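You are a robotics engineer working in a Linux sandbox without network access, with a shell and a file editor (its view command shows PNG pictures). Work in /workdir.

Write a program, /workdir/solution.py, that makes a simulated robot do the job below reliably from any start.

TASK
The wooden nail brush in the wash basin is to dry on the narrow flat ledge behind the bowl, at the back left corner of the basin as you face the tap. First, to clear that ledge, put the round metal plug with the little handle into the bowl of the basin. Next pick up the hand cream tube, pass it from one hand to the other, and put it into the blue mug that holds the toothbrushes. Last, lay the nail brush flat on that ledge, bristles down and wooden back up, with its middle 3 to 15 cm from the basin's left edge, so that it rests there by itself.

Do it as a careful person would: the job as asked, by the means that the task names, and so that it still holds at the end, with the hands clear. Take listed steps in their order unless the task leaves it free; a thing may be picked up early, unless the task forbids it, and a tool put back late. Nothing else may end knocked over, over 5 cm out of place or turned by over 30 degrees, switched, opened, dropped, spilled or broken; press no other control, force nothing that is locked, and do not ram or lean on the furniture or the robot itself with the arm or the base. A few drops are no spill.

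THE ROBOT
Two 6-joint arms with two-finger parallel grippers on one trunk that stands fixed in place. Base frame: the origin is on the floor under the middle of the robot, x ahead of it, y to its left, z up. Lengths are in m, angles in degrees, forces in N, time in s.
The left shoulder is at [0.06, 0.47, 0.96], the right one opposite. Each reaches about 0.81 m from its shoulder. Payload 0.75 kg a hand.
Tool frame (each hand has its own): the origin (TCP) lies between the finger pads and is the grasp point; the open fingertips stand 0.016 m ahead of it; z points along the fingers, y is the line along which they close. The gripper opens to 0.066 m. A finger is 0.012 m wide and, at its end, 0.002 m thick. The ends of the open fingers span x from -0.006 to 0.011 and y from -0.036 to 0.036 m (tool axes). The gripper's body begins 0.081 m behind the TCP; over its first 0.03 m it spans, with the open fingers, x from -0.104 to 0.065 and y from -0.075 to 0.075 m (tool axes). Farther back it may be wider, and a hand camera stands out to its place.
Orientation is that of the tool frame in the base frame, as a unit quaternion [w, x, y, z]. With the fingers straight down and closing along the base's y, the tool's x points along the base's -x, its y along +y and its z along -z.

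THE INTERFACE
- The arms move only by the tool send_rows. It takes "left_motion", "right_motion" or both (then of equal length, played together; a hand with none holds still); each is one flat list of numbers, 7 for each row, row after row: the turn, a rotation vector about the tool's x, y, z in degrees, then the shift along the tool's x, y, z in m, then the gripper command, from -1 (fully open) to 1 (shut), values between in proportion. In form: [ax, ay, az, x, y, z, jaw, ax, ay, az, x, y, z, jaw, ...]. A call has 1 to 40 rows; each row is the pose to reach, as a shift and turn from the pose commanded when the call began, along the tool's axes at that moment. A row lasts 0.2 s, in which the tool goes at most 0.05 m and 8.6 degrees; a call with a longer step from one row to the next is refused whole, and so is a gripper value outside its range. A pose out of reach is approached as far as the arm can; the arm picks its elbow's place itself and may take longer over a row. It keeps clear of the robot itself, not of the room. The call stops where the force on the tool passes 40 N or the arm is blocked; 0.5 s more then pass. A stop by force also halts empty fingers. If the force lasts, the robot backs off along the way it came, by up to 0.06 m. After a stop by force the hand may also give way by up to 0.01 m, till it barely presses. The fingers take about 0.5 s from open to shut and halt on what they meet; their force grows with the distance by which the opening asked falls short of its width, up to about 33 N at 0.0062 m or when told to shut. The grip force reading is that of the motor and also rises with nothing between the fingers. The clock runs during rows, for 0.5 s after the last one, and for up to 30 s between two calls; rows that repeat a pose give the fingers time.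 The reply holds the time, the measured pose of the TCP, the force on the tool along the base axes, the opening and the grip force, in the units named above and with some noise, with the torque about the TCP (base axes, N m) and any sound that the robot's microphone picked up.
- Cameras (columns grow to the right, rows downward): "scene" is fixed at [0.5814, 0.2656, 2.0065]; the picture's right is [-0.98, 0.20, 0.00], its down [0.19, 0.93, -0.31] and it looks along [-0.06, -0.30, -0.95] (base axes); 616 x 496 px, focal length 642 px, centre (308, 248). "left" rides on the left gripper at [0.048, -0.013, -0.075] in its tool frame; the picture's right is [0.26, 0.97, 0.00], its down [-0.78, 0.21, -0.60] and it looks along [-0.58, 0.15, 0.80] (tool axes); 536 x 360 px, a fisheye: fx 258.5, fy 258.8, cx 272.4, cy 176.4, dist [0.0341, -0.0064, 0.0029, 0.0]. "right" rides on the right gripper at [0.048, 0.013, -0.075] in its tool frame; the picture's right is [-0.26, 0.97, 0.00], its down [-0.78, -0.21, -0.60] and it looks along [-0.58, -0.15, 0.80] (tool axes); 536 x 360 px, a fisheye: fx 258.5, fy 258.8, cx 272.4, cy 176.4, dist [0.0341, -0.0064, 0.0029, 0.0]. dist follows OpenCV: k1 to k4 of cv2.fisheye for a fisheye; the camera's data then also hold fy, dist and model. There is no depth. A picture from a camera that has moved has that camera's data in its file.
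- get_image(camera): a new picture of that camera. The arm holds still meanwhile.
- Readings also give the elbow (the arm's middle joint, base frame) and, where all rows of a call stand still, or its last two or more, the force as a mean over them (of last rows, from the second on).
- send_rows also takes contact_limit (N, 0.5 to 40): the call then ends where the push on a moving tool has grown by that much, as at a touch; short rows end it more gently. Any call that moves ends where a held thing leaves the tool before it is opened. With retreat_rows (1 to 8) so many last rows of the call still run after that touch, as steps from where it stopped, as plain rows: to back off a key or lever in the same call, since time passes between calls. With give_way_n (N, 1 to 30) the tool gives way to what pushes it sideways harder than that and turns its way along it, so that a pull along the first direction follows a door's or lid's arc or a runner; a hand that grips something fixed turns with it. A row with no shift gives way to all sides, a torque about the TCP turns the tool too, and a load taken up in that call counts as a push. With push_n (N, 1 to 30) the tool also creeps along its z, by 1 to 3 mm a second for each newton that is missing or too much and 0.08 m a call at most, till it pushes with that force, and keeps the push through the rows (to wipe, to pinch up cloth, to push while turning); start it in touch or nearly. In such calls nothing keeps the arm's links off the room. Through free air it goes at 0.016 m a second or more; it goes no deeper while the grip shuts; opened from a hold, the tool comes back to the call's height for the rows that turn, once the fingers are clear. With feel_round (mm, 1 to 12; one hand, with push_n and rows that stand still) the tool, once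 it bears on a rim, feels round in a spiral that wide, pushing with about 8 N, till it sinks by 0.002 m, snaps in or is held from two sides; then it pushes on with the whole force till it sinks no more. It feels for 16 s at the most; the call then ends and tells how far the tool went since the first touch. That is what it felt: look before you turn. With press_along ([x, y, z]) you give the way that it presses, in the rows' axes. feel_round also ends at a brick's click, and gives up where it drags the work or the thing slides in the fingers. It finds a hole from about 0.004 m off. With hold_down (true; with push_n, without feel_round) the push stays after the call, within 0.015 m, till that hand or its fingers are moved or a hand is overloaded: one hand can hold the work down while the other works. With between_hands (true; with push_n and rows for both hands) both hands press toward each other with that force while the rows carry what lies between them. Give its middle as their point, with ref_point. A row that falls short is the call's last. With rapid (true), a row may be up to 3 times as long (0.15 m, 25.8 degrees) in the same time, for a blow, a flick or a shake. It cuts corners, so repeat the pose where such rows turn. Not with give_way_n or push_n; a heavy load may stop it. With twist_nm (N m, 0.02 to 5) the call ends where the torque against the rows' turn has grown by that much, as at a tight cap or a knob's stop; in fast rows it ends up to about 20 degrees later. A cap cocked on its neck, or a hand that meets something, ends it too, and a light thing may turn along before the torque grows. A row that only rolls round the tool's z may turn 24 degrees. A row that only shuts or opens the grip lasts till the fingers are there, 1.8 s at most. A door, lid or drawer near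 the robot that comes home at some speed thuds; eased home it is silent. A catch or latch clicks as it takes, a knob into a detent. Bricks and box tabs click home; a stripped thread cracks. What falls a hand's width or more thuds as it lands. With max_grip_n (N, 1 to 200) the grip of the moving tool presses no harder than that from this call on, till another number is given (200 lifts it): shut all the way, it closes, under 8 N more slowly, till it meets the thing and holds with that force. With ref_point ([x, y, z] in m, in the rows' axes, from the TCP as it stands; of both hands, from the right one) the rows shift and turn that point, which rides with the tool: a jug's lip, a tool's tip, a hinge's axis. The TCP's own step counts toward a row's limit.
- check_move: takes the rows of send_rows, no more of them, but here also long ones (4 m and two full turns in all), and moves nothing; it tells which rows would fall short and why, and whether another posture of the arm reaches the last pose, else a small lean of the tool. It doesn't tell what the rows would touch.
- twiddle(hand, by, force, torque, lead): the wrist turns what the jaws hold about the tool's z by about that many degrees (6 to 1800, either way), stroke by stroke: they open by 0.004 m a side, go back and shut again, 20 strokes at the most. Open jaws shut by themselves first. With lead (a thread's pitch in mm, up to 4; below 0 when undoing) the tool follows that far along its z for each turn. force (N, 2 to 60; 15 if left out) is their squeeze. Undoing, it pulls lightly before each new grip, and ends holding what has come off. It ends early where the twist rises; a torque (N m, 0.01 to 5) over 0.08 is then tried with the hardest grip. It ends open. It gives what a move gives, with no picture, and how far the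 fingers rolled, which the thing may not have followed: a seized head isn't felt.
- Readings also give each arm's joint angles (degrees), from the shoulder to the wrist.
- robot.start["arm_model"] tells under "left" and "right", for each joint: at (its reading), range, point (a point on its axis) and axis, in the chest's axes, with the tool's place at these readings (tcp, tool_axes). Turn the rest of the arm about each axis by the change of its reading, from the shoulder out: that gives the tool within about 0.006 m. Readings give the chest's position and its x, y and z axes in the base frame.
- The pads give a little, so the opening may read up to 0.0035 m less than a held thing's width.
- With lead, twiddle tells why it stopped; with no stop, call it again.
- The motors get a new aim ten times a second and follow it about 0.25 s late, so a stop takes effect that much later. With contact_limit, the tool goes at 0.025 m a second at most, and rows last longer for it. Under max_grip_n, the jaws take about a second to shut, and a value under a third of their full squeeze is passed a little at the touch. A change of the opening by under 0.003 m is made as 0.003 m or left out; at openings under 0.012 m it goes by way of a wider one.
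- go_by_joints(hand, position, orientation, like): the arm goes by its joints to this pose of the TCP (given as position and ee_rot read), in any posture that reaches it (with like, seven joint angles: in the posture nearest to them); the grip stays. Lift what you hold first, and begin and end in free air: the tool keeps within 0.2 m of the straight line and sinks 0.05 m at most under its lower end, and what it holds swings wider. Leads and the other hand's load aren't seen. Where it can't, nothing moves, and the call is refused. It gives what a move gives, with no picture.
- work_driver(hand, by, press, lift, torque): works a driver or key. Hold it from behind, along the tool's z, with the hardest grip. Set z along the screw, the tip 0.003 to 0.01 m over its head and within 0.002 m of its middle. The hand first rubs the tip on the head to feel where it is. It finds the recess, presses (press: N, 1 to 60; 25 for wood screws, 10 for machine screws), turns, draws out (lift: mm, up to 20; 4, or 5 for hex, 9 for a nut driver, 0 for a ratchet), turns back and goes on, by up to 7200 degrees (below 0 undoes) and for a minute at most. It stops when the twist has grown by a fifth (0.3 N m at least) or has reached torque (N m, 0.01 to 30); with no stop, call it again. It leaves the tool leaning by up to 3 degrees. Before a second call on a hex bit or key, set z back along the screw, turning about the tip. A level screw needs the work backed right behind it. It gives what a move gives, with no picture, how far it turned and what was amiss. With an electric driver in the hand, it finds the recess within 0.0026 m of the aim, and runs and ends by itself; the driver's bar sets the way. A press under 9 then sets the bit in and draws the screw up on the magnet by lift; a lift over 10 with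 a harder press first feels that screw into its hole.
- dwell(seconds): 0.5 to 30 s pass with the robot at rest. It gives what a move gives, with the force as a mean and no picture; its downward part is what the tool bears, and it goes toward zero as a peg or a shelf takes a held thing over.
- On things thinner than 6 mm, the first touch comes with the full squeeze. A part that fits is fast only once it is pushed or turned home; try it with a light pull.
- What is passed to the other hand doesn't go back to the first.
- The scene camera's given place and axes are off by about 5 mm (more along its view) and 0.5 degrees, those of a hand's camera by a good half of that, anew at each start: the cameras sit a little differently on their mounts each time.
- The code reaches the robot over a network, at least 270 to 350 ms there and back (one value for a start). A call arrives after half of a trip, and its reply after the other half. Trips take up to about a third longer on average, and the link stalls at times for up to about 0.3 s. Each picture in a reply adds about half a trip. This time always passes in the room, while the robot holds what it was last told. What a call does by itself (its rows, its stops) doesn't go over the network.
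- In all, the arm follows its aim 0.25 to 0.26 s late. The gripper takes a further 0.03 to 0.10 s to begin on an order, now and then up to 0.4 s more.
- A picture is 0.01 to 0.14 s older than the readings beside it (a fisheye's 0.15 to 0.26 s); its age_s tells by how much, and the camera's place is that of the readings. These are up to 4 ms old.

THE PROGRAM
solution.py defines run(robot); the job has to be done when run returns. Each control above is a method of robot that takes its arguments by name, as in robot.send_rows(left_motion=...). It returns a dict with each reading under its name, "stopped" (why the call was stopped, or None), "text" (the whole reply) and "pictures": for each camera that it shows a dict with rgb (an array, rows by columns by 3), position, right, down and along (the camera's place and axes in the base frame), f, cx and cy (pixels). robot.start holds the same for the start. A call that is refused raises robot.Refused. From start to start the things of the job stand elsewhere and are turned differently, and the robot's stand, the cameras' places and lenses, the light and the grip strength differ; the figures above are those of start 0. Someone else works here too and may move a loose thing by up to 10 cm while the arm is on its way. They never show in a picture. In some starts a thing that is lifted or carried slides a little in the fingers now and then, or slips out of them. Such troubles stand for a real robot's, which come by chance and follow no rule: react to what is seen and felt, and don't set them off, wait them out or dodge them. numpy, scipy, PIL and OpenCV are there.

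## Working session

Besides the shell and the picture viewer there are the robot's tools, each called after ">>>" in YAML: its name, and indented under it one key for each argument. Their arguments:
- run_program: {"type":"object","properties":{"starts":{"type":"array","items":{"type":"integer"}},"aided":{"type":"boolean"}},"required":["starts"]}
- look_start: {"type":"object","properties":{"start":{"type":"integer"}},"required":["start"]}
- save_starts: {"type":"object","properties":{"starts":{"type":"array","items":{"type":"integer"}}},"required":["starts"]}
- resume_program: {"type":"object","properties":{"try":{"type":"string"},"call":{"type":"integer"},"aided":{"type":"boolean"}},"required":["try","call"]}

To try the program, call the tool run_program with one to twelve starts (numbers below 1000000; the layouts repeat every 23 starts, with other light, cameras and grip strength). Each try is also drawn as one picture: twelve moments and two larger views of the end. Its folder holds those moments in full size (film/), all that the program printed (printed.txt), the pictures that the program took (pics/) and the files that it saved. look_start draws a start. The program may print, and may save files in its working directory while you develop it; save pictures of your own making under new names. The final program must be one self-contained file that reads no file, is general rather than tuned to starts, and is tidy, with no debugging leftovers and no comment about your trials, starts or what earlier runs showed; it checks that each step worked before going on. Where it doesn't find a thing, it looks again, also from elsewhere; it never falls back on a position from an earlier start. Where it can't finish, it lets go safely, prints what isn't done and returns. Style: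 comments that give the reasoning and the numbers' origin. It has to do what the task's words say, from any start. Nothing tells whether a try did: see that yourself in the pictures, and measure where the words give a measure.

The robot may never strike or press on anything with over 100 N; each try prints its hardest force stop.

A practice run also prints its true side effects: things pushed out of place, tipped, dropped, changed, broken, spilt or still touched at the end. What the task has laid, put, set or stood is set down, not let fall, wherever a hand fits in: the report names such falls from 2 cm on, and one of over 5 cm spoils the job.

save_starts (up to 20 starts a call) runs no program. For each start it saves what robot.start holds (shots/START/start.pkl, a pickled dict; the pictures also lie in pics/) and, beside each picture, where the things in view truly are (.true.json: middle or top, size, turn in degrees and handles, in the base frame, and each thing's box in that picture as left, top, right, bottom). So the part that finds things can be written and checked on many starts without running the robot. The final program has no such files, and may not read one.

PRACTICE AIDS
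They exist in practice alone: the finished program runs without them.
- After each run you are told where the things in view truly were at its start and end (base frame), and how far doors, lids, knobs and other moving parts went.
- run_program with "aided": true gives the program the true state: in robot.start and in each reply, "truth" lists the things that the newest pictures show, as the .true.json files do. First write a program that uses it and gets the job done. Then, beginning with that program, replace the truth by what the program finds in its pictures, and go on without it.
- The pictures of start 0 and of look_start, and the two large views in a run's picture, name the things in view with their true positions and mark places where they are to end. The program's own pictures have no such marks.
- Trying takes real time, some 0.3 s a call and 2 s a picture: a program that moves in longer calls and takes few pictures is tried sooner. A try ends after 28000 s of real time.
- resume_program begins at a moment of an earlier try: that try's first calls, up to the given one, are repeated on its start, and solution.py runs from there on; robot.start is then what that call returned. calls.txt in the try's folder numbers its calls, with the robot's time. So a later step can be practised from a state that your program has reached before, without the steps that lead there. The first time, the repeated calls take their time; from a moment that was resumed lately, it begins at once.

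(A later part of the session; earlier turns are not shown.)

```bash
cd /workdir/dev; cat p5_job.py
```

```text
# ---------------------------------------------------------------- planning and moving

PAD_MIDDLE = 0.003  # the pads lie this far along the tool's x
OUT_OF_REACH = 1000  # the cost of a pose that an arm cannot take
LOOK_FROM = 0.11  # from here a thing shows whole between the fingers


def grasps(height, headings, pitches, roll, depth=0.0):
    """Tool poses in a thing's frame that have its axis at this height between the pads."""
    inset = np.multiply.outer(depth, UP) + [PAD_MIDDLE, 0, 0]
    return Pose(height * UP, hand_axes(headings, pitches, roll)) @ Pose(-inset)


def drawn_back(tool, distance):
    return tool + -distance * tool.z


class Worker:
    """Two arms that look for things, take them and set them down without touching anything else."""

    def __init__(self, robot):
        self.robot = robot
        self.left, self.right = Arm(robot, "left"), Arm(robot, "right")
        self.left.other, self.right.other = self.right, self.left
        self.room = Room(locate_basin(View(robot.start["pictures"]["scene"])))
        self.cameras = {arm: HandCamera(arm, self.room) for arm in (self.left, self.right)}
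        self.scene_shift = np.zeros(3)

    # ------------------------------------------------------------ getting about

    def costs(self, arm, way, opening=None, load=True):
        """How awkward each of many options is, and the posture in which it begins.

        way lists the tool poses that an option passes; each of them holds all options."""
        best, first = np.full(len(way[0].p), np.inf), np.zeros((len(way[0].p), 6))
        for bent in arm.bends:
            postures = np.array([arm.posture(tools, bent) for tools in way])
            cost = arm.strain(postures).max(0)
            usable = cost < 4
            cost[~usable] += OUT_OF_REACH
            if usable.any():
                cost[usable] += arm.balls(postures[:, usable], opening, load).crowding(self.room).max(0)
            # Without this, the hand might roll right round to reach the same pose.
            cost += np.abs(postures[0] - arm.angles)[:, 3:].sum(-1) / (300 if len(arm.bends) > 1 else 1000)
            better = cost < best
            best[better], first[better] = cost[better], postures[0, better]
        return best, first

    def travel(self, arm, posture):
        """Go to a posture by the clearest of a few routes."""
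        def raised(angles, lift):
            return arm.posture(arm.forward(angles) + lift, np.sign(angles[4]))

        lifts = [(0, 0, 0), (0, 0, 0.06), (-0.07, 0, 0.02), (-0.07, 0, 0.12)]
        routes = [[arm.angles, raised(arm.angles, first), raised(posture, last), posture]
                  for first in lifts for last in lifts]
        other = arm.other.balls(arm.other.angles)

        def cost(route):
            way = np.vstack([np.linspace(a, b, 12) for a, b in zip(route, route[1:])])
            balls = arm.balls(way)
            steps = length(np.diff(balls.places, axis=0)).mean(-1)
            close = balls.crowding(self.room, 0.015) + balls.crowding(other, 0.015)
            beyond = shortfall(np.minimum(way - LOWEST, HIGHEST - way), 3).sum(-1) + shortfall(way[:, 2], 38)
            return steps @ (1 + (close + beyond)[1:])

        route = min(routes, key=cost)
        arm.swing([b for a, b in zip(route, route[1:]) if np.abs(b - a).max() > 0.5])

    def travel_to(self, arm, tool):
        self.travel(arm, self.costs(arm, [tool[None]])[1][0])

    def park(self, arm):
        """Wait beside the basin's front, out of the other hand's and the scene camera's way."""
        if arm is self.left:
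            place = Pose([0.36, 0.42, 1.03], hand_axes(-40, 35))
        else:
            place = Pose([0.33, -0.29, 1.06], hand_axes(85, 60, 180))
        if length(place.p - arm.tool.p) > 0.03:
            self.travel_to(arm, place)

    # ------------------------------------------------------------ looking

    def overview(self, reply=None):
        view = View((reply or self.robot.get_image(camera="scene"))["pictures"]["scene"])
        view.camera += self.scene_shift
        return view

    def look(self, arm):
        return self.cameras[arm].look()

    def face(self, arm, point, distance=0.33, dip=40, heading=None):
        """Turn the open hand's camera on a point, looking down by about dip."""
        # Ten degrees off the tool's z, the camera sees past the fingertips.
        camera = np.array([0.048, -0.013 * arm.side, -0.075])
        sight = unit(np.array([-0.18, 0.08 * arm.side, 1]))
        headings, pitches = grid(np.arange(-180, 180, 10), np.arange(20, 86, 5))
        axes = hand_axes(headings, pitches, 0 if arm is self.left else 180)
        tools = Pose(point, axes) @ Pose(-camera - distance * sight)
        cost, postures = self.costs(arm, [tools], WIDE)
        cost += ((90 - angle_between(axes @ sight, -UP) - dip) / 10) ** 2
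        if heading is not None:
            cost += (wrap(headings - heading) / 30) ** 2
        rays = point - np.multiply.outer(np.linspace(0.07, distance, 14), axes @ sight)
        cost += (shortfall(self.room.distance(rays).min(0), 0.025) / 0.012) ** 2
        cost += arm.balls(postures, WIDE).crowding(arm.other.balls(arm.other.angles), 0.04)
        arm.jaw = WIDE
        self.travel(arm, postures[np.argmin(cost)])

    def lookouts(self):
        """Views of the basin: from above, then through the free hands from one place after another."""
        yield self.overview()
        left, right = self.left, self.right
        for arm, point, dip, heading in ((left, LEFT_LEDGE, 40, -10), (left, BOWL_MIDDLE + [0, 0.06, 0], 55, -40),
                                         (right, BOWL_MIDDLE - [0, 0.06, 0], 65, 40), (right, RIGHT_LEDGE, 45, 10),
                                         (left, LEFT_LEDGE, 50, -60), (left, BOWL_MIDDLE, 45, -90)):
            if not arm.load:
                if not arm.other.load:
                    self.park(arm.other)
                self.face(arm, self.room.basin.at(point), dip=dip, heading=heading)
                yield self.look(arm)

    def spot_anew(self, name, view, within=np.inf):
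        """Search a view for a thing, so far round where it last was, and note where it is."""
        spots = self.room.spots(name)
        if name in self.room.things:
            spots = spots[length((spots - self.room.things[name].p)[:, :2]) < within]
        thing = locate(name, view, spots)
        if thing is not None:
            self.room.things[name] = thing
        return thing is not None

    def seek(self, name):
        if not any(self.spot_anew(name, view) for view in self.lookouts()):
            raise Trouble(f"the {name} is nowhere to be seen")

    def follow(self, name, view):
        """Bring a thing's pose up to date; False if the view does not show it."""
        thing, share = refit(name, view, self.room.things[name])
        if share < CONVINCING[name]:
            return self.spot_anew(name, view, within=0.13)  # someone may move it by 0.1
        self.room.things[name] = thing
        return True

    def watch(self, arm, name):
        view = self.look(arm)
        if not self.follow(name, view):
            raise Trouble(f"the {name} is no longer where it was")
        if name == "plug" and "tube" in self.room.things:
            self.follow("tube", view)  # it stands right beside the hand's way, and tips easily
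        return self.room.things[name]

    def survey(self):
        """Find everything. The scene camera's place is off by up to 2 cm, too much for fingertips
        that work near the wall, so the left hand's camera tells where the basin really is."""
        self.park(self.right)
        self.face(self.left, self.room.basin.at(LEFT_LEDGE), heading=-20)
        close = self.look(self.left)
        basin = fit(BASIN_LOOK, [close], self.room.basin, (0.008, 0.008, 0), 0)
        if borne_out(BASIN_LOOK, [close], basin) > 0.4:
            self.scene_shift += basin.p - self.room.basin.p
            self.room.basin = basin
        above = self.overview(self.robot.start)
        for name in LOOKS:
            # From above, the tube's band is all but hidden.
            views = (close, above) if name == "tube" else (above, close)
            if not any(self.spot_anew(name, view) for view in views):
                self.seek(name)

    def check_hold(self, arm, views=None):
        """Measure how the load lies in the hand. It can slide and swing, but only between the pads."""
        views = views or [self.look(arm)]
        pads = arm.hold.inverse().p[2]
        thing = fit(LOOKS[arm.load], views, arm.tool @ arm.hold, (0.007, 0.002, 0.006), (3, 10, 3), pads, arm.tool.R)
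        if borne_out(LOOKS[arm.load], views, thing) > 0.7 * CONVINCING[arm.load]:  # the fingers hide part of it
            arm.hold = arm.tool.inverse() @ thing

    # ------------------------------------------------------------ taking and setting down

    def chooser(self, arm, options, opening, dislike=0.0):
        """A choice among grasps (in the thing's frame) that sticks to the last one where it can."""
        def choose(thing, last):
            tools = thing @ options
            way = [drawn_back(tools, distance) for distance in (LOOK_FROM, 0.04, 0)]
            cost = self.costs(arm, way, opening)[0] + dislike
            if last is not None:
                cost = cost + np.minimum(length(turn_of(tools.R @ last.R.T)) / 3, 4)
            if cost.min() > OUT_OF_REACH:
                raise Trouble(f"the {arm.name} hand cannot get at it")
            return tools[np.argmin(cost)]
        return choose

    def close_in(self, arm, name, watch, choose, opening):
        """Bring the open hand round a thing, looking anew at every step, as it may be moved meanwhile."""
        first = self.room.things[name]
        goal = choose(first, None)
        arm.jaw = WIDE
        self.travel_to(arm, drawn_back(goal, LOOK_FROM))
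        leeway = np.array([0.003, 0.002, 0.004])  # the pads must meet the thing together
        for _ in range(14):
            thing = watch(arm, name)
            if abs(angle_between(thing.z, UP) - angle_between(first.z, UP)) > 30:
                raise Trouble(f"the {name} does not lie as it seemed to")
            goal = choose(thing, goal)
            miss = goal.inverse().at(arm.tool.p)
            behind, aside = -miss[2], np.hypot(*miss[:2])
            if aside > 0.025 or length(turn_of(goal.R @ arm.tool.R.T)) > 12:
                arm.move(drawn_back(arm.tool, max(LOOK_FROM - behind, 0)))
                arm.jaw = WIDE
                self.travel_to(arm, drawn_back(goal, LOOK_FROM))
                continue
            if (np.abs(miss) < leeway).all():
                return thing
            if behind < 0.01:
                leeway += 0.001  # the joints' friction may not let it get any nearer
            if aside > 0.004 + 0.2 * behind and behind > 0.01:
                distance = behind
            else:
                distance = 0.05 if behind > 0.08 else 0.025 if behind > 0.04 else 0
            arm.jaw = opening
            arm.move(drawn_back(goal, distance), pace=0.01 if distance else 0.004,
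                     within=0.002 + 0.08 * distance if distance else None)
        raise Trouble(f"the {arm.name} hand did not get round the {name}")

    def take(self, arm, name, choose, opening, widths, watch=None):
        """Grip a thing, which is between widths thick where it is gripped."""
        thing = self.close_in(arm, name, watch or self.watch, choose, opening)
        hold = arm.tool.inverse() @ thing
        arm.grip(0)
        if not widths[0] < arm.opening < widths[1]:
            shut = arm.opening
            arm.grip(opening)
            raise Trouble(f"the {arm.name} hand shut to {shut:.3f} m, which is not the {name}")
        del self.room.things[name]
        # Shutting has drawn the thing's axis to the middle between the pads.
        between = hold.p - hold.z * (hold.p @ hold.z)
        arm.load, arm.hold = name, hold + [0, -between[1], 0]

    def pick_up(self, arm, name, options, opening, widths, dislike=0.0):
        self.park(arm.other)
        self.take(arm, name, self.chooser(arm, options, opening, dislike), opening, widths)
        arm.move(arm.tool + 0.025 * UP, pace=0.008)
        self.check_hold(arm)

    def later_costs(self, arm, options, spots, dislike, opening):
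        """For each grasp, how awkward it will be to set the thing down on the best of the spots."""
        return np.array([(self.costs(arm, [spots @ grasp], opening)[0] + dislike).min() for grasp in options])

    def set_down(self, arm, spots, dislike, opening):
        """Lower the load onto the best of some spots, let go and draw the hand back."""
        name = arm.load
        for _ in range(3):
            planned = arm.hold
            cost, postures = self.costs(arm, [spots @ planned.inverse()], opening)
            best = np.argmin(cost + dislike)
            if cost[best] > OUT_OF_REACH:
                raise Trouble(f"the {arm.name} hand cannot set the {name} down as it holds it")
            spot = spots[best]
            self.travel(arm, arm.posture((spot + 0.035 * UP) @ planned.inverse(), np.sign(postures[best, 4])))
            self.check_hold(arm)
            if length(turn_of(arm.hold.R @ planned.R.T)) < 8:  # else it has swung on the way
                break
        arm.move((spot + 0.012 * UP) @ arm.hold.inverse(), pace=0.008, within=0.004)
        arm.move(spot @ arm.hold.inverse(), pace=0.004, within=0.003)
        self.let_go(arm, opening)
        self.room.things[name] = spot
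        arm.move(drawn_back(arm.tool, LOOK_FROM) + 0.01 * UP, pace=0.01)

    @staticmethod
    def let_go(arm, opening):
        arm.load = None
        arm.grip(opening)

    def lift_clear(self, arm):
        """Raise a load straight up from wherever it was stopped, till there is room round it."""
        lifts = np.arange(0.02, 0.15, 0.01)
        tools = arm.tool + np.outer(lifts, UP)
        cost = arm.balls(arm.posture(tools, np.sign(arm.angles[4]))).crowding(self.room, 0.015) + lifts / 0.05
        arm.move(tools[np.argmin(cost)], pace=0.008)

    def draw_clear(self, arm):
        """Get an empty hand out from wherever it was stopped."""
        fingers = arm.tool([[0, side * arm.opening / 2, 0] for side in (-1, 1)])
        near = min(self.room.distance(fingers).min(), arm.other.balls(arm.other.angles).distance(fingers).min())
        if near < 0.04:
            arm.move(drawn_back(arm.tool, 0.08) + 0.01 * UP, pace=0.008)
        self.park(arm)


# ---------------------------------------------------------------- the job

MUG_HEIGHT, MUG_FLOOR = 0.105, 0.005
KNOB, BAND, BELOW_CRIMP = 0.021, 0.037, 0.105  # the heights at which the plug and the tube are gripped
ATTEMPTS = 5


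class Job(Worker):
    def __init__(self, robot):
        super().__init__(robot)
        self.plug_set_down = False  # one that has merely slipped into the bowl is set down anew
        self.passed = False
        self.blind_at = 0  # the opening at which the tube's band was last hidden from the right camera
< truncated lines 305-333 >
..., options, WIDE, (0.04, 0.052))
        by_knob = arm.opening < 0.03
        self.set_down(arm, *self.bowl_spots(RESTS["plug"][0 if by_knob else 1]), 0.046 if by_knob else WIDE)
        self.plug_set_down = True
        self.watch(arm, "plug")

    def plug_is_in_bowl(self):
        return self.plug_set_down and self.room.in_bowl(self.room.things["plug"].p)

    # ------------------------------------------------------------ the tube

    def take_tube(self):
        """The left hand takes it low, by its band, which leaves the crimp for the right."""
        if lies_upright(self.room.things["tube"]):
            heading, pitch, depth = grid(np.arange(-180, 180, 5), np.arange(45, 71, 5), (0, 0.007))
        else:
            heading, pitch, depth = grid((-90, 90), np.arange(60, 121, 5), (-0.003,))
        # The other hand will come along the crimp. If that points across this hand, it has to come
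        # askew to miss this one, the less so the flatter this one lies.
        across = shortfall(54 + 1.45 * (pitch - 55), np.abs(wrap(heading, 180))) / 15
        self.pick_up(self.left, "tube", grasps(BAND, heading, pitch, 0, depth), 0.052, (0.02, 0.04),
                     across ** 2 + depth / 0.01)

    def mug_spots(self):
        """The tube just over the mug's floor, on the side that the toothbrushes lean away from, at any turn."""
        place = self.room.things["mug"].p + [-0.006, 0.008, MUG_FLOOR + 0.006]
        return Pose(place, about_z(np.arange(-180, 180, 3)))

    def mug_costs(self, hold):
        tools = self.mug_spots() @ hold.inverse()
        return self.costs(self.right, [tools + height * UP for height in (0.13, 0.09, 0.045, 0)], 0.03, load=False)

    def crimp_pitch(self):
        """How the right hand must hold the tube to get it upright into the mug."""
        pitches = np.arange(56, 85, 4)
        cost = [self.mug_costs(grasps(BELOW_CRIMP, 0, pitch, 180).inverse())[0].min() for pitch in pitches]
        return pitches[np.argmin(cost + ((pitches - 72) / 20) ** 2)]

    def plan_meeting(self, pitch):
        """Where the left hand offers the tube, and the right hand's grasp in the tube's frame."""
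        left, right = self.left, self.right
        middle = self.room.basin.at(BOWL_MIDDLE)

        def layout(rows, end):
            grasp = grasps(BELOW_CRIMP, end + rows[:, 6], pitch, 180)
            tube = Pose(rows[:, :3], about_z(rows[:, 3] - end) @ about_x(rows[:, 4]) @ about_y(rows[:, 5]))
            return tube, grasp

        def score(rows, end):
            tube, grasp = layout(rows, end)
            giver = left.posture(tube @ left.hold.inverse(), 1)
            leaving = left.posture(drawn_back(tube @ left.hold.inverse(), 0.08), 1)
            taker = np.array([right.posture(drawn_back(tube @ grasp, distance), 1) for distance in (0, LOOK_FROM)])
            giving, taking = left.balls(giver), right.balls(taker[0], 0.044)
            cost = (np.maximum(left.strain(giver), left.strain(leaving)) + right.strain(taker).max(0)
                    + giving.crowding(self.room, 0.025) + taking.crowding(self.room, 0.025)
                    + left.balls(giver, load=False).crowding(taking, 0.005))
            # Upright and low over the bowl, a tube that slips does no harm.
            astray = shortfall(FLOOR_HALF - 0.04, np.abs(tube.p - middle)[:, :2])
            cost += (length(astray) / 0.03) ** 2 + ((tube.p[:, 2] - RIM_HEIGHT) / 0.15) ** 2
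            return -cost - (angle_between(tube.z, UP) / 25) ** 2 - (rows[:, 6] / 14) ** 2

        start, spread = [0.41, -0.03, 0.87, 90, 0, 0, 0], [0.03, 0.05, 0.03, 30, 12, 12, 12]
        found = {end: search(lambda rows: score(rows, end), start, spread, rounds=14) for end in (0, 180)}
        end = max(found, key=lambda end: found[end][1])
        tube, grasp = layout(found[end][0][None], end)
        return tube[0], grasp[0]

    def watch_offered(self, arm, name):
        """Where the right hand sees the tube that the left one holds."""
        views = [self.look(arm)]
        tube = fit(LOOKS[name], views, self.left.tool @ self.left.hold, 0.004, 3, BELOW_CRIMP)
        if borne_out([CRIMP], views, tube) < 0.35:
            raise Trouble("the tube is not where the left hand should hold it")
        return tube

    def pass_tube(self):
        left, right = self.left, self.right
        for _ in range(3):
            planned = left.hold
            tube, grasp = self.plan_meeting(self.crimp_pitch())
            self.travel(left, left.posture(tube @ left.hold.inverse(), 1))
            self.check_hold(left)
            if angle_between(left.hold.z, planned.z) < 8:  # else it has swung on the way
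                break
        self.room.things["tube"] = left.tool @ left.hold
        try:
            self.take(right, "tube", lambda tube, last: tube @ grasp, 0.044, (0.004, 0.025), self.watch_offered)
        finally:
            self.room.things.pop("tube", None)
        self.let_go(left, WIDE)
        self.passed = True
        left.move(drawn_back(left.tool, 0.08))
        right.grip(0)  # with the other hand gone, it settles between the pads
        self.check_hanging()

    def retake_tube(self):
        """Once passed on, the tube stays with the right hand, which needs it near its upper end."""
        if lies_upright(self.room.things["tube"]):
            options = grasps(BELOW_CRIMP, *grid((0, 180), np.arange(56, 85, 4)), 180)
            self.pick_up(self.right, "tube", options, 0.044, (0.004, 0.025))
        else:
            # Lying, it can only be pinched by its narrow sides, with the very fingertips.
            options = grasps(0.092, *grid((-90, 90), np.arange(56, 85, 4)), 180, -0.009)
            self.pick_up(self.right, "tube", options, 0.06, (0.03, 0.048))

    def plan_stowing(self, last=None):
        """Where the tube is to stand in the mug, and which way the wrist bends for that."""
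        cost, postures = self.mug_costs(self.right.hold)
        spots = self.mug_spots()
        if last is not None:
            cost += angle_between(spots.x, last.x) / 5 + 10 * (postures[:, 4] * self.right.angles[4] < 0)
        best = np.argmin(cost)
        if cost[best] > OUT_OF_REACH:
            raise Trouble("the right hand cannot get the tube into the mug as it holds it")
        return spots[best], np.sign(postures[best, 4])

    def check_hanging(self):
        """Measure how the tube hangs in the right hand. Returns that hand's view past it."""
        left, right = self.left, self.right
        view = self.look(right)
        # Seen from above, a slide hardly shows. But the tube is a wedge, 1 mm thinner for every 3.2 mm
        # up it, so the opening tells at what height the pads are (unless they pinch its narrow sides).
        pads = right.hold.inverse().at([PAD_MIDDLE, 0, 0])[2]
        height = 0.139 - 3.2 * right.opening if right.opening < 0.025 else pads
        guess = right.tool @ right.hold @ Pose((pads - height) * UP)
        tube = fit([PALE_BAND, CRIMP], [view], guess, (0.001, 0.002, 0.006), (3, 10, 3), height,
                   np.c_[guess.z, right.tool.y, np.cross(guess.z, right.tool.y)])
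        if borne_out([PALE_BAND], [view], tube) > 0.2:
            right.hold, self.blind_at = right.tool.inverse() @ tube, 0
        elif abs(right.opening - self.blind_at) > 0.001:
            # When it has slid down, the fingers are so close together that they hide its band.
            self.face(left, tube.at(0.05 * UP), distance=0.27, dip=15, heading=heading_of(right.tool.z) - 90)
            self.check_hold(right, [self.look(left), view])
            self.blind_at = right.opening
        return view.past((right.tool @ right.hold)(TUBE_SLICES))

    def aim_at_mug(self, spot):
        """Look at the tube and the mug, and plan anew."""
        if not self.follow("mug", self.check_hanging()):
            raise Trouble("the mug is no longer where it was")
        return self.plan_stowing(spot)

    def stow_tube(self):
        right = self.right
        spot, bent = self.plan_stowing()
        # From here the whole mouth of the mug shows above the fingers.
        tool = spot @ right.hold.inverse()
        self.travel(right, right.posture(tool + (0.05 * UP - 0.11 * unit(tool.z * [1, 1, 0])), bent))
        spot, bent = self.aim_at_mug(spot)
        # The foot first keeps so far above the rim that a slide in the fingers does no harm. From
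        # there, it shows between the fingers together with the rim.
        self.travel(right, right.posture((spot + (MUG_HEIGHT + 0.025) * UP) @ right.hold.inverse(), bent))
        for attempt in range(6):
            spot = self.aim_at_mug(spot)[0]
            tube = right.tool @ right.hold
            if attempt and length((tube.p - spot.p)[:2]) < 0.003 + 0.001 * attempt and angle_between(tube.z, UP) < 6:
                break
            right.move((spot + (MUG_HEIGHT + 0.008) * UP) @ right.hold.inverse(), pace=0.008, within=0.003)
        else:
            raise Trouble("the tube did not get over the mug")
        tool = spot @ right.hold.inverse()
        # The fingers reach about 8 mm below their middle, and must not come down on the rim.
        right.move(tool + shortfall(tool.p[2], RIM_HEIGHT + MUG_HEIGHT + 0.012) * UP, pace=0.006, within=0.005)
        self.let_go(right, right.opening + 0.016)  # no wider, for the toothbrushes
        self.room.things["tube"] = spot
        right.move(drawn_back(right.tool, 0.09) + 0.02 * UP, pace=0.008)
        if not self.spot_in_mug(self.look(right)):
            raise Trouble("the tube does not show in the mug")

    def move_tube(self):
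        if not self.right.load:
            if self.passed:
                self.retake_tube()
            else:
                if not self.left.load:
                    self.take_tube()
                self.pass_tube()
        self.stow_tube()

    def spot_in_mug(self, view):
        """Search a view for the tube in the mug, where only its crimp shows, 2 cm above the rim."""
        standing = self.room.things["mug"] + MUG_FLOOR * UP
        for heading in range(0, 180, 45):
            guess = Pose(standing.p, about_z(heading))
            tube = fit([CRIMP], [view], guess, (0.014, 0.014, 0.004), (4, 4, 20), CRIMP.z)
            miss = tube.at(CRIMP.z * UP) - standing.at(CRIMP.z * UP)
            if borne_out([CRIMP], [view], tube) > 0.35 and length(miss[:2]) < 0.042 and abs(miss[2]) < 0.015:
                self.room.things["tube"] = Pose(standing.p, tube.R)
                return True
        return False

    def spot_anew(self, name, view, within=np.inf):
        return super().spot_anew(name, view, within) or (name == "tube" and self.passed and self.spot_in_mug(view))

    def tube_is_in_mug(self):
        return self.passed and length(self.room.things["tube"].p - self.room.things["mug"].p) < 0.02

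    # ------------------------------------------------------------ the brush

    def ledge_spots(self):
        """The brush on the ledge, and how much each spot is disliked.

        Its middle is to lie 3 to 15 cm from the left edge, so 9 cm leaves most room for error."""
        x, inset, yaw = grid((0.152, 0.158, 0.164), (0.07, 0.09, 0.11), np.arange(-180, 180, 10))
        spots = self.room.basin @ Pose(np.c_[x, BASIN_HALF[1] - inset, 0 * x], about_z(yaw))
        reach = 0.04 * np.abs(np.cos(np.radians(yaw))) + 0.012
        tight = np.hypot(shortfall(x - reach, LEDGE_EDGE + 0.015), shortfall(WALL - x - reach, 0.035))
        return spots, (tight / 0.015) ** 2 + ((inset - 0.09) / 0.04) ** 2

    def move_brush(self):
        arm = self.left
        spots, dislike = self.ledge_spots()
        if not arm.load:
            if not lies_upright(self.room.things["brush"]):
                raise Trouble("the brush has fallen over")
            options = grasps(0.026, *grid((0, 180), np.arange(15, 56, 5)), 0, 0.002)
            self.pick_up(arm, "brush", options, 0.058, (0.028, 0.042), self.later_costs(arm, options, spots, dislike, 0.056))
        self.set_down(arm, spots, dislike, 0.056)
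        self.watch(arm, "brush")

    def brush_is_on_ledge(self):
        """Flat and bristles down on the ledge, with a centimetre to spare each way."""
        brush = self.room.basin.inverse() @ self.room.things["brush"]
        x, y, z = brush.p
        return (angle_between(brush.z, UP) < 10 and abs(z) < 0.015
                and LEDGE_EDGE + 0.02 < x < WALL - 0.02 and 0.04 < BASIN_HALF[1] - y < 0.14)

    # ------------------------------------------------------------ all of it

    def recover(self, name):
        """Get the hands clear, and find the thing again unless one of them still holds it."""
        for arm in (self.right, self.left):
            if not arm.load:
                self.draw_clear(arm)
        holder = next((arm for arm in (self.left, self.right) if arm.load), None)
        if holder is None:
            self.seek(name)
        else:
            self.lift_clear(holder)
        if name == "tube":
            self.spot_anew("mug", self.overview())

    def see_to(self, name, move, is_done):
        """Carry out a step and check it, trying again from wherever things then are."""
        for attempt in range(ATTEMPTS):
            try:
                if attempt:
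                    self.recover(name)
                    if name in self.room.things and is_done():
                        return True
                move()
                if is_done():
                    return True
                print(f"The {name} did not end up where it should.")
            except Trouble as trouble:
                print(f"Trouble with the {name}: {trouble}.")
        return False

    def give_up(self):
        """Leave in the bowl what a hand still holds."""
        for arm in (self.left, self.right):
            if arm.load:
                thing = arm.tool @ arm.hold
                rest = min(RESTS[arm.load], key=lambda rest: abs(rest.z[2] - thing.z[2]))
                self.set_down(arm, *self.bowl_spots(rest), WIDE)

    def do(self):
        """Returns the steps that are not done."""
        self.survey()
        undone = []
        for name, move, is_done, place in (("plug", self.move_plug, self.plug_is_in_bowl, "in the bowl"),
                                           ("tube", self.move_tube, self.tube_is_in_mug, "in the mug"),
                                           ("brush", self.move_brush, self.brush_is_on_ledge, "flat on the ledge")):
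            if not self.see_to(name, move, is_done):
                undone.append(f"the {name} is not {place}")
                self.give_up()
        for arm in (self.left, self.right):
            self.draw_clear(arm)
        return undone


def run(robot):
    try:
        undone = Job(robot).do()
    except Trouble as trouble:
        undone = [f"the job had to be broken off, as {trouble}"]
    print("Not done: " + "; ".join(undone) + "." if undone else "The job is done.")
```

```bash
cd /workdir/dev; sed -n 300,340p p5_job.py; cat p3_things.py
```

```text
    def __init__(self, robot):
        super().__init__(robot)
        self.plug_set_down = False  # one that has merely slipped into the bowl is set down anew
        self.passed = False
        self.blind_at = 0  # the opening at which the tube's band was last hidden from the right camera

    # ------------------------------------------------------------ the plug

    def bowl_spots(self, rest):
        """A thing at rest on the bowl's floor, and how much each spot is disliked."""
        x, y, yaw = grid(np.arange(-0.06, 0.061, 0.02), np.arange(-0.12, 0.141, 0.02), np.arange(-180, 180, 15))
        spots = self.room.basin @ Pose(BOWL_MIDDLE + np.c_[x, y, 0 * x], about_z(yaw)) @ rest
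        # Near the middle, but off the drain, whose round edge would be taken for the plug's.
        dislike = np.hypot(x, y) / 0.1 + (shortfall(np.hypot(x - DRAIN, y), 0.065) / 0.015) ** 2
        if "brush" in self.room.things:
            # Room for the plug's disc and a finger beside the brush.
            gap = block_gap(self.room.things["brush"].inverse()(spots.p), *BLOCKS["brush"][0])
            dislike += (shortfall(gap, 0.05) / 0.01) ** 2
        return spots, dislike

    def move_plug(self):
        arm = self.left
        self.plug_set_down = False
        if not arm.load:
            if lies_upright(self.room.things["plug"]):
                pitches = np.arange(25, 56, 5)
                later = self.later_costs(arm, grasps(KNOB, 0, pitches, 0, 0.004), *self.bowl_spots(Pose()), 0.046)
                heading, pitch = grid(np.arange(-180, 180, 6), pitches)
                self.pick_up(arm, "plug", grasps(KNOB, heading, pitch, 0, 0.004), 0.046, (0.004, 0.022),
                             np.interp(pitch, pitches, later))
            else:
                # Tipped over, it has its knob underneath, so it is taken across its disc.
                options = grasps(0.002, *grid((-90, 90), np.arange(90, 171, 10), (0, 180)), -0.004)
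                self.pick_up(arm, "plug", options, WIDE, (0.04, 0.052))
        by_knob = arm.opening < 0.03
        self.set_down(arm, *self.bowl_spots(RESTS["plug"][0 if by_knob else 1]), 0.046 if by_knob else WIDE)
        self.plug_set_down = True
        self.watch(arm, "plug")

    def plug_is_in_bowl(self):
        return self.plug_set_down and self.room.in_bowl(self.room.things["plug"].p)


# ---------------------------------------------------------------- what things look like
# A look is a list of parts. For each of many poses, a part tells how much of it a picture bears
# out and how much of it should be in sight, both in units of about four pixels of outline.


def ring(z, half_x, half_y, rounding, count):
    """Evenly spaced points round a level rectangle with rounded corners, the first being the last."""
    angles = np.radians(np.linspace(0, 90, 9) + np.arange(0, 360, 90)[:, None])
    corners = np.array([[1, 1], [-1, 1], [-1, -1], [1, -1]]) * [half_x - rounding, half_y - rounding]
    arcs = corners[:, None] + rounding * np.stack([np.cos(angles), np.sin(angles)], -1)
    points = np.vstack([[half_x, 0], *arcs, [half_x, 0]])
    way = np.r_[0, np.cumsum(length(np.diff(points, axis=0)))]
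    x, y = (np.interp(np.linspace(0, way[-1], count + 1), way, column) for column in points.T)
    return np.c_[x, y, np.full(count + 1, z)]


def edge_evidence(view, poses, lines, shown, pixel, blur):
    """How well the picture's edges run along those strokes of some lines that are shown."""
    lines = [view.project(line) for line in lines]
    first, last = np.hstack([line[:, :-1] for line in lines]), np.hstack([line[:, 1:] for line in lines])
    middle, (right, down) = (first + last) / 2, np.moveaxis(unit(last - first), -1, 0)
    grain = view.read("grain", middle, blur) * np.hypot(1, blur / 1.2)  # blurring flattens a thin edge
    agreement = grain[..., 0] * (right ** 2 - down ** 2) + grain[..., 1] * 2 * right * down
    # A pose must gain nothing merely by being nearer, and so longer in the picture.
    size = length(last - first) * shown / 4 * (view.pixel_size(poses.p) / pixel)[:, None]
    return (size * np.minimum(agreement, 1.3)).sum(-1), (size * view.read("open_view", middle)).sum(-1)


class Contour:
    """An edge that is always in sight."""

    def __init__(self, points):
        self.points = points

    def evidence(self, view, poses, pixel, blur):
        return edge_evidence(view, poses, [poses(self.points)], 1, pixel, blur)


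class Drum:
    """The edges of a cylinder round the thing's axis: its two rims and its two flanks."""

    def __init__(self, radius, low, high):
        self.radius, self.low, self.high = radius, low, high
        self.rims = [ring(z, radius, radius, radius, 28) for z in (low, high)]
        self.flank = np.linspace([radius, 0, low], [radius, 0, high], 2 + int(4 * (high - low) / radius))

    def evidence(self, view, poses, pixel, blur):
        eye = poses.inverse().at(view.camera.p)
        # Of the farther rim only the near side shows, and only if it lies some pixels from the other.
        apart = np.clip((self.high - self.low) / pixel * length(unit(eye)[:, :2]) / 2 - 1, 0, 1)
        near_side = apart[:, None] * (eye[:, :2] @ self.rims[0][1:, :2].T > self.radius ** 2)
        shown = [np.where(whole, 1, near_side) for whole in (eye[:, 2:] < self.low, eye[:, 2:] > self.high)]
        lines = [poses(rim) for rim in self.rims]
        grazing = np.degrees(np.arccos(np.minimum(self.radius / length(eye[:, :2]), 1)))
        for side in (-1, 1):
            lines.append((poses @ Pose(R=about_z(heading_of(eye) + side * grazing)))(self.flank))
            shown.append(np.ones((len(eye), len(self.flank) - 1)))
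        return edge_evidence(view, poses, lines, np.hstack(shown), pixel, blur)


class Stripe:
    """A narrow coloured stripe across the thing's axis, which ends where the thing does."""

    def __init__(self, colour, z, half_length, width):
        self.colour, self.z, self.width = colour, z, width
        along = np.linspace(-1.3, 1.3, 40)
        self.points = np.c_[along * half_length, 0 * along, 0 * along + z]
        self.weights = np.where(np.abs(along) < 1, 1, -1) * 2 * half_length / 30

    def evidence(self, view, poses, pixel, blur):
        blur = np.hypot(blur, self.width / pixel / 4)  # so that its middle stands out
        pixels = view.project(poses(self.points))
        votes = view.read(self.colour, pixels, blur) * np.hypot(1, 2 * blur * pixel / self.width)
        size = self.weights / pixel / 2
        return votes @ size, view.read("open_view", pixels) @ np.maximum(size, 0)


class Skin:
    """A surface of one colour, through sections (z, half x, half y, rounding) from the foot up.

    counts tells what a pixel counts that has the colour, and one that lacks it."""

    def __init__(self, colour, *sections, counts=(1, -1)):
        self.colour, self.sections, self.counts = colour, np.array(sections, float), counts

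    @cache
    def bits(self, millimetres):
        """The middles of bits of the surface of about that size, and their areas as outward vectors."""
        spacing = millimetres / 1000
        count = 4 * int(1 + self.sections[:, 1:3].sum(1).max() / spacing)
        way = np.r_[0, np.cumsum(np.ceil(length(np.diff(self.sections[:, [0, 2]], axis=0)) / spacing))]
        rings = np.array([ring(*(np.interp(step, way, column) for column in self.sections.T), count)
                          for step in np.arange(way[-1] + 1)])
        a, b, c, d = rings[:-1, :-1], rings[:-1, 1:], rings[1:, 1:], rings[1:, :-1]
        return (a + b + c + d).reshape(-1, 3) / 4, np.cross(c - a, d - b).reshape(-1, 3) / 2

    def evidence(self, view, poses, pixel, blur):
        points, areas = self.bits(max(round(2500 * blur * pixel), 4 if self.counts == WITHOUT else 2))
        eye = poses.inverse().at(view.camera.p)
        facing = np.maximum(eye @ areas.T - (points * areas).sum(-1), 0)
        distance = np.sqrt(np.square(eye).sum(-1)[:, None] - 2 * eye @ points.T + np.square(points).sum(-1))
        # The pixels that each bit covers, over the breadth of the whole in pixels.
        size = facing / distance ** 3 * view.focal[0] ** 2 * pixel / np.sqrt(length(areas).sum() / 4)
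        pixels = view.project(poses(points))
        votes = view.read(self.colour, pixels, blur) @ self.counts
        return (size * votes).sum(-1), (size * view.read("open_view", pixels)).sum(-1) * max(self.counts[0], 0)


WITHOUT, PARTLY_HIDDEN = (-1, 0), (1, -0.3)

CRIMP = Stripe("greenish", 0.123, 0.022, 0.004)
BAND_SECTIONS = (0.021, 0.0155, 0.0155, 0.0155), (0.043, 0.017, 0.0145, 0.0145)
LOOKS = {
    # Its glossy outside mirrors the white basin; only its mouth is always dark.
    "mug": [Skin("navy", (0.103, 0.038, 0.038, 0.038), (0.103, 0, 0, 0)), Drum(0.038, 0, 0.104)],
    # The liquid in the dispenser, under its white pump.
    "soap": [Skin("sky_blue", (0.005, 0.021, 0.03, 0.02), (0.05, 0.021, 0.03, 0.02), (0.05, 0, 0.01, 0),
                  counts=PARTLY_HIDDEN)],
    # Chrome has no colour of its own, so the plug shows by the edges of its disc and its knob.
    "plug": [Drum(0.0237, 0, 0.0045), Drum(0.008, 0.018, 0.0235)],
    # White, standing on its cap, with a green band above the cap and a green crimp.
    "tube": [Skin("green", *BAND_SECTIONS),
             Skin("green", (0.047, 0.017, 0.014, 0.014), (0.115, 0.021, 0.002, 0.002), counts=WITHOUT),
             Drum(0.0145, 0, 0.018), CRIMP],
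    # The wooden back, and the pale bristles under it.
    "brush": [Skin("wood", (0.014, 0.0455, 0.016, 0.009), (0.018, 0.0475, 0.018, 0.011),
                   (0.030, 0.0475, 0.018, 0.011), (0.034, 0.044, 0.015, 0.008), (0.034, 0.03, 0, 0)),
              Skin("wood", (0, 0.03, 0, 0), (0, 0.04, 0.012, 0.005), (0.009, 0.04, 0.012, 0.005), counts=WITHOUT)]}
BASIN_LOOK = [Contour(ring(-0.003, *BASIN_HALF, BASIN_CORNER, 240))]  # its edge is rounded off
# The hand that holds the tube by its crimp looks down along it, and so sees the glossy band pale.
PALE_BAND = Skin("pale_green", *BAND_SECTIONS, counts=(2, -1))
TUBE_SLICES = np.array([ring(*section, 12) for section in (
    (0, 0.0145, 0.0145, 0.0145), *BAND_SECTIONS, (0.075, 0.02, 0.011, 0.011), (0.125, 0.022, 0.001, 0.001))])

ROUND = ("plug", "mug", "soap")  # their turn about the upright does not matter
# The height of a thing's mark, the middle of what shows it best.
MARKS = {"plug": 0.0045, "tube": 0.032, "brush": 0.024, "mug": 0.103, "soap": 0.03}
# The share of a look that is borne out lies above this for the thing, and below for anything else.
CONVINCING = {"plug": 0.42, "tube": 0.35, "brush": 0.45, "mug": 0.25, "soap": 0.15}


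def fallen(name, height, tilt):
    return Pose(height * UP, about_x(tilt)) @ Pose(-MARKS[name] * UP)


# How a thing can lie, upright first: its pose over the point of the surface beneath its mark.
RESTS = {"plug": [Pose(), fallen("plug", 0.0185, 129)],  # on the edges of its disc and its knob
         "tube": [Pose(), fallen("tube", 0.0145, 98)],  # on its shoulder and its crimp
         "brush": [Pose(), fallen("brush", 0.018, 90), fallen("brush", 0.01, 180)],
         "mug": [Pose()], "soap": [Pose()]}


def evidence(look, views, poses, detail):
    """The evidence of all parts in all views, blurred to a size of detail."""
    total = np.zeros((2, len(poses.p)))
    for view in views:
        pixel = view.pixel_size(poses.p.mean(0))
        for part in look:
            # The measures are good to half a millimetre, so finer pixels tell no more.
            for row, amount in zip(total, part.evidence(view, poses, pixel, max(detail / pixel, 0.5))):
                row += amount * min(pixel / 0.0005, 1)
    return total


def borne_out(look, views, pose):
    """The share of what should be in sight that the views bear out; little, if little is in sight."""
    shown, in_sight = evidence(look, views, pose[None], 0.0006)[:, 0]
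    return shown / (in_sight + 6)


def fit(look, views, guess, shift, swing, height=0.0, axes=np.eye(3)):
    """The pose that suits the views best, if guess is good to about shift and swing along some axes.

    The swing is about the point of the thing's axis at that height."""
    def poses(rows):
        place = guess.at(height * UP) + (rows[:, :3] * shift) @ axes.T
        return Pose(place, turn((rows[:, 3:] * swing) @ axes.T) @ guess.R) @ Pose(-height * UP)

    best = np.zeros(6)
    for detail, width, rounds in ((0.002, 1, 8), (0.0006, 0.3, 10)):
        best = search(lambda rows: evidence(look, views, poses(rows), detail)[0] - np.square(rows).sum(-1) / 2,
                      best, [width] * 6, rounds)[0]
    return poses(best[None])[0]


def lies_upright(thing):
    return angle_between(thing.z, UP) < 20


def refit(name, view, guess):
    """The pose of a thing that lies near guess, and how well the view bears it out."""
    upright = lies_upright(guess)
    lean = 1.5 if upright else 6  # what has fallen over may lie against the bowl's side
    spin = 0 if upright and name in ROUND else 15
    # The mug shows only from above, where its height would trade against its place.
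    rise = 0 if name == "mug" else 0.004
    thing = fit(LOOKS[name], [view], guess, (0.008, 0.008, rise), (lean, lean, spin), MARKS[name])
    return thing, borne_out(LOOKS[name], [view], thing)


def locate(name, view, spots):
    """Search a view for a thing that lies on one of the spots; None if it does not show."""
    look = LOOKS[name]
    best, best_share = None, CONVINCING[name]
    for rest in RESTS[name]:
        upright = lies_upright(rest)
        pixels = view.project(spots + rest.at(MARKS[name] * UP))[None]
        promise = view.read("open_view", pixels)[0]
        if view.fisheye is not None:
            promise *= length(spots - view.camera.p) < 0.6  # farther off, a thing is too few pixels
        if isinstance(look[0], Skin):
            promise *= view.read(look[0].colour, pixels, 1.5)[0, :, 0]
            promise[np.argsort(-promise)[250:]] = 0
        near = spots[promise > 0.2]
        if not len(near):
            continue
        headings = range(0, 360, 15) if not upright else [0] if name in ROUND else range(0, 180, 15)
        rough = [Pose(near, about_z(heading)) @ rest for heading in headings]
        values = np.array([evidence(look, [view], poses, 0.003)[0] for poses in rough])
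        for _ in range(4):
            row, column = np.unravel_index(np.argmax(values), values.shape)
            values[:, length(near - near[column]) < 0.015] = -np.inf
            thing, share = refit(name, view, rough[row][column])
            share -= 0 if upright else 0.1  # upright is the likelier
            if name == "plug":  # seen edge on, a disc would pass for any straight edge
                share *= min(abs(thing.z @ unit(view.camera.p - thing.p)) / 0.45, 1)
            if share > best_share:
                best, best_share = thing, share
    return best


def locate_basin(view):
    """Search the scene camera's view for a basin that stands before the robot."""
    x, y = grid(np.arange(0.42, 0.61, 0.005), np.arange(-0.25, 0.3, 0.005))
    rough = [Pose(np.c_[x, y, 0 * x + RIM_HEIGHT], about_z(yaw)) for yaw in (-4, -2, 0, 2, 4)]
    values = np.array([evidence(BASIN_LOOK, [view], poses, 0.004)[0] for poses in rough])
    row, column = np.unravel_index(np.argmax(values), values.shape)
    basin = fit(BASIN_LOOK, [view], rough[row][column], (0.01, 0.01, 0), (0, 0, 1.5))
    if borne_out(BASIN_LOOK, [view], basin) < 0.45:
        raise Trouble("the basin does not show")
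    return basin
```

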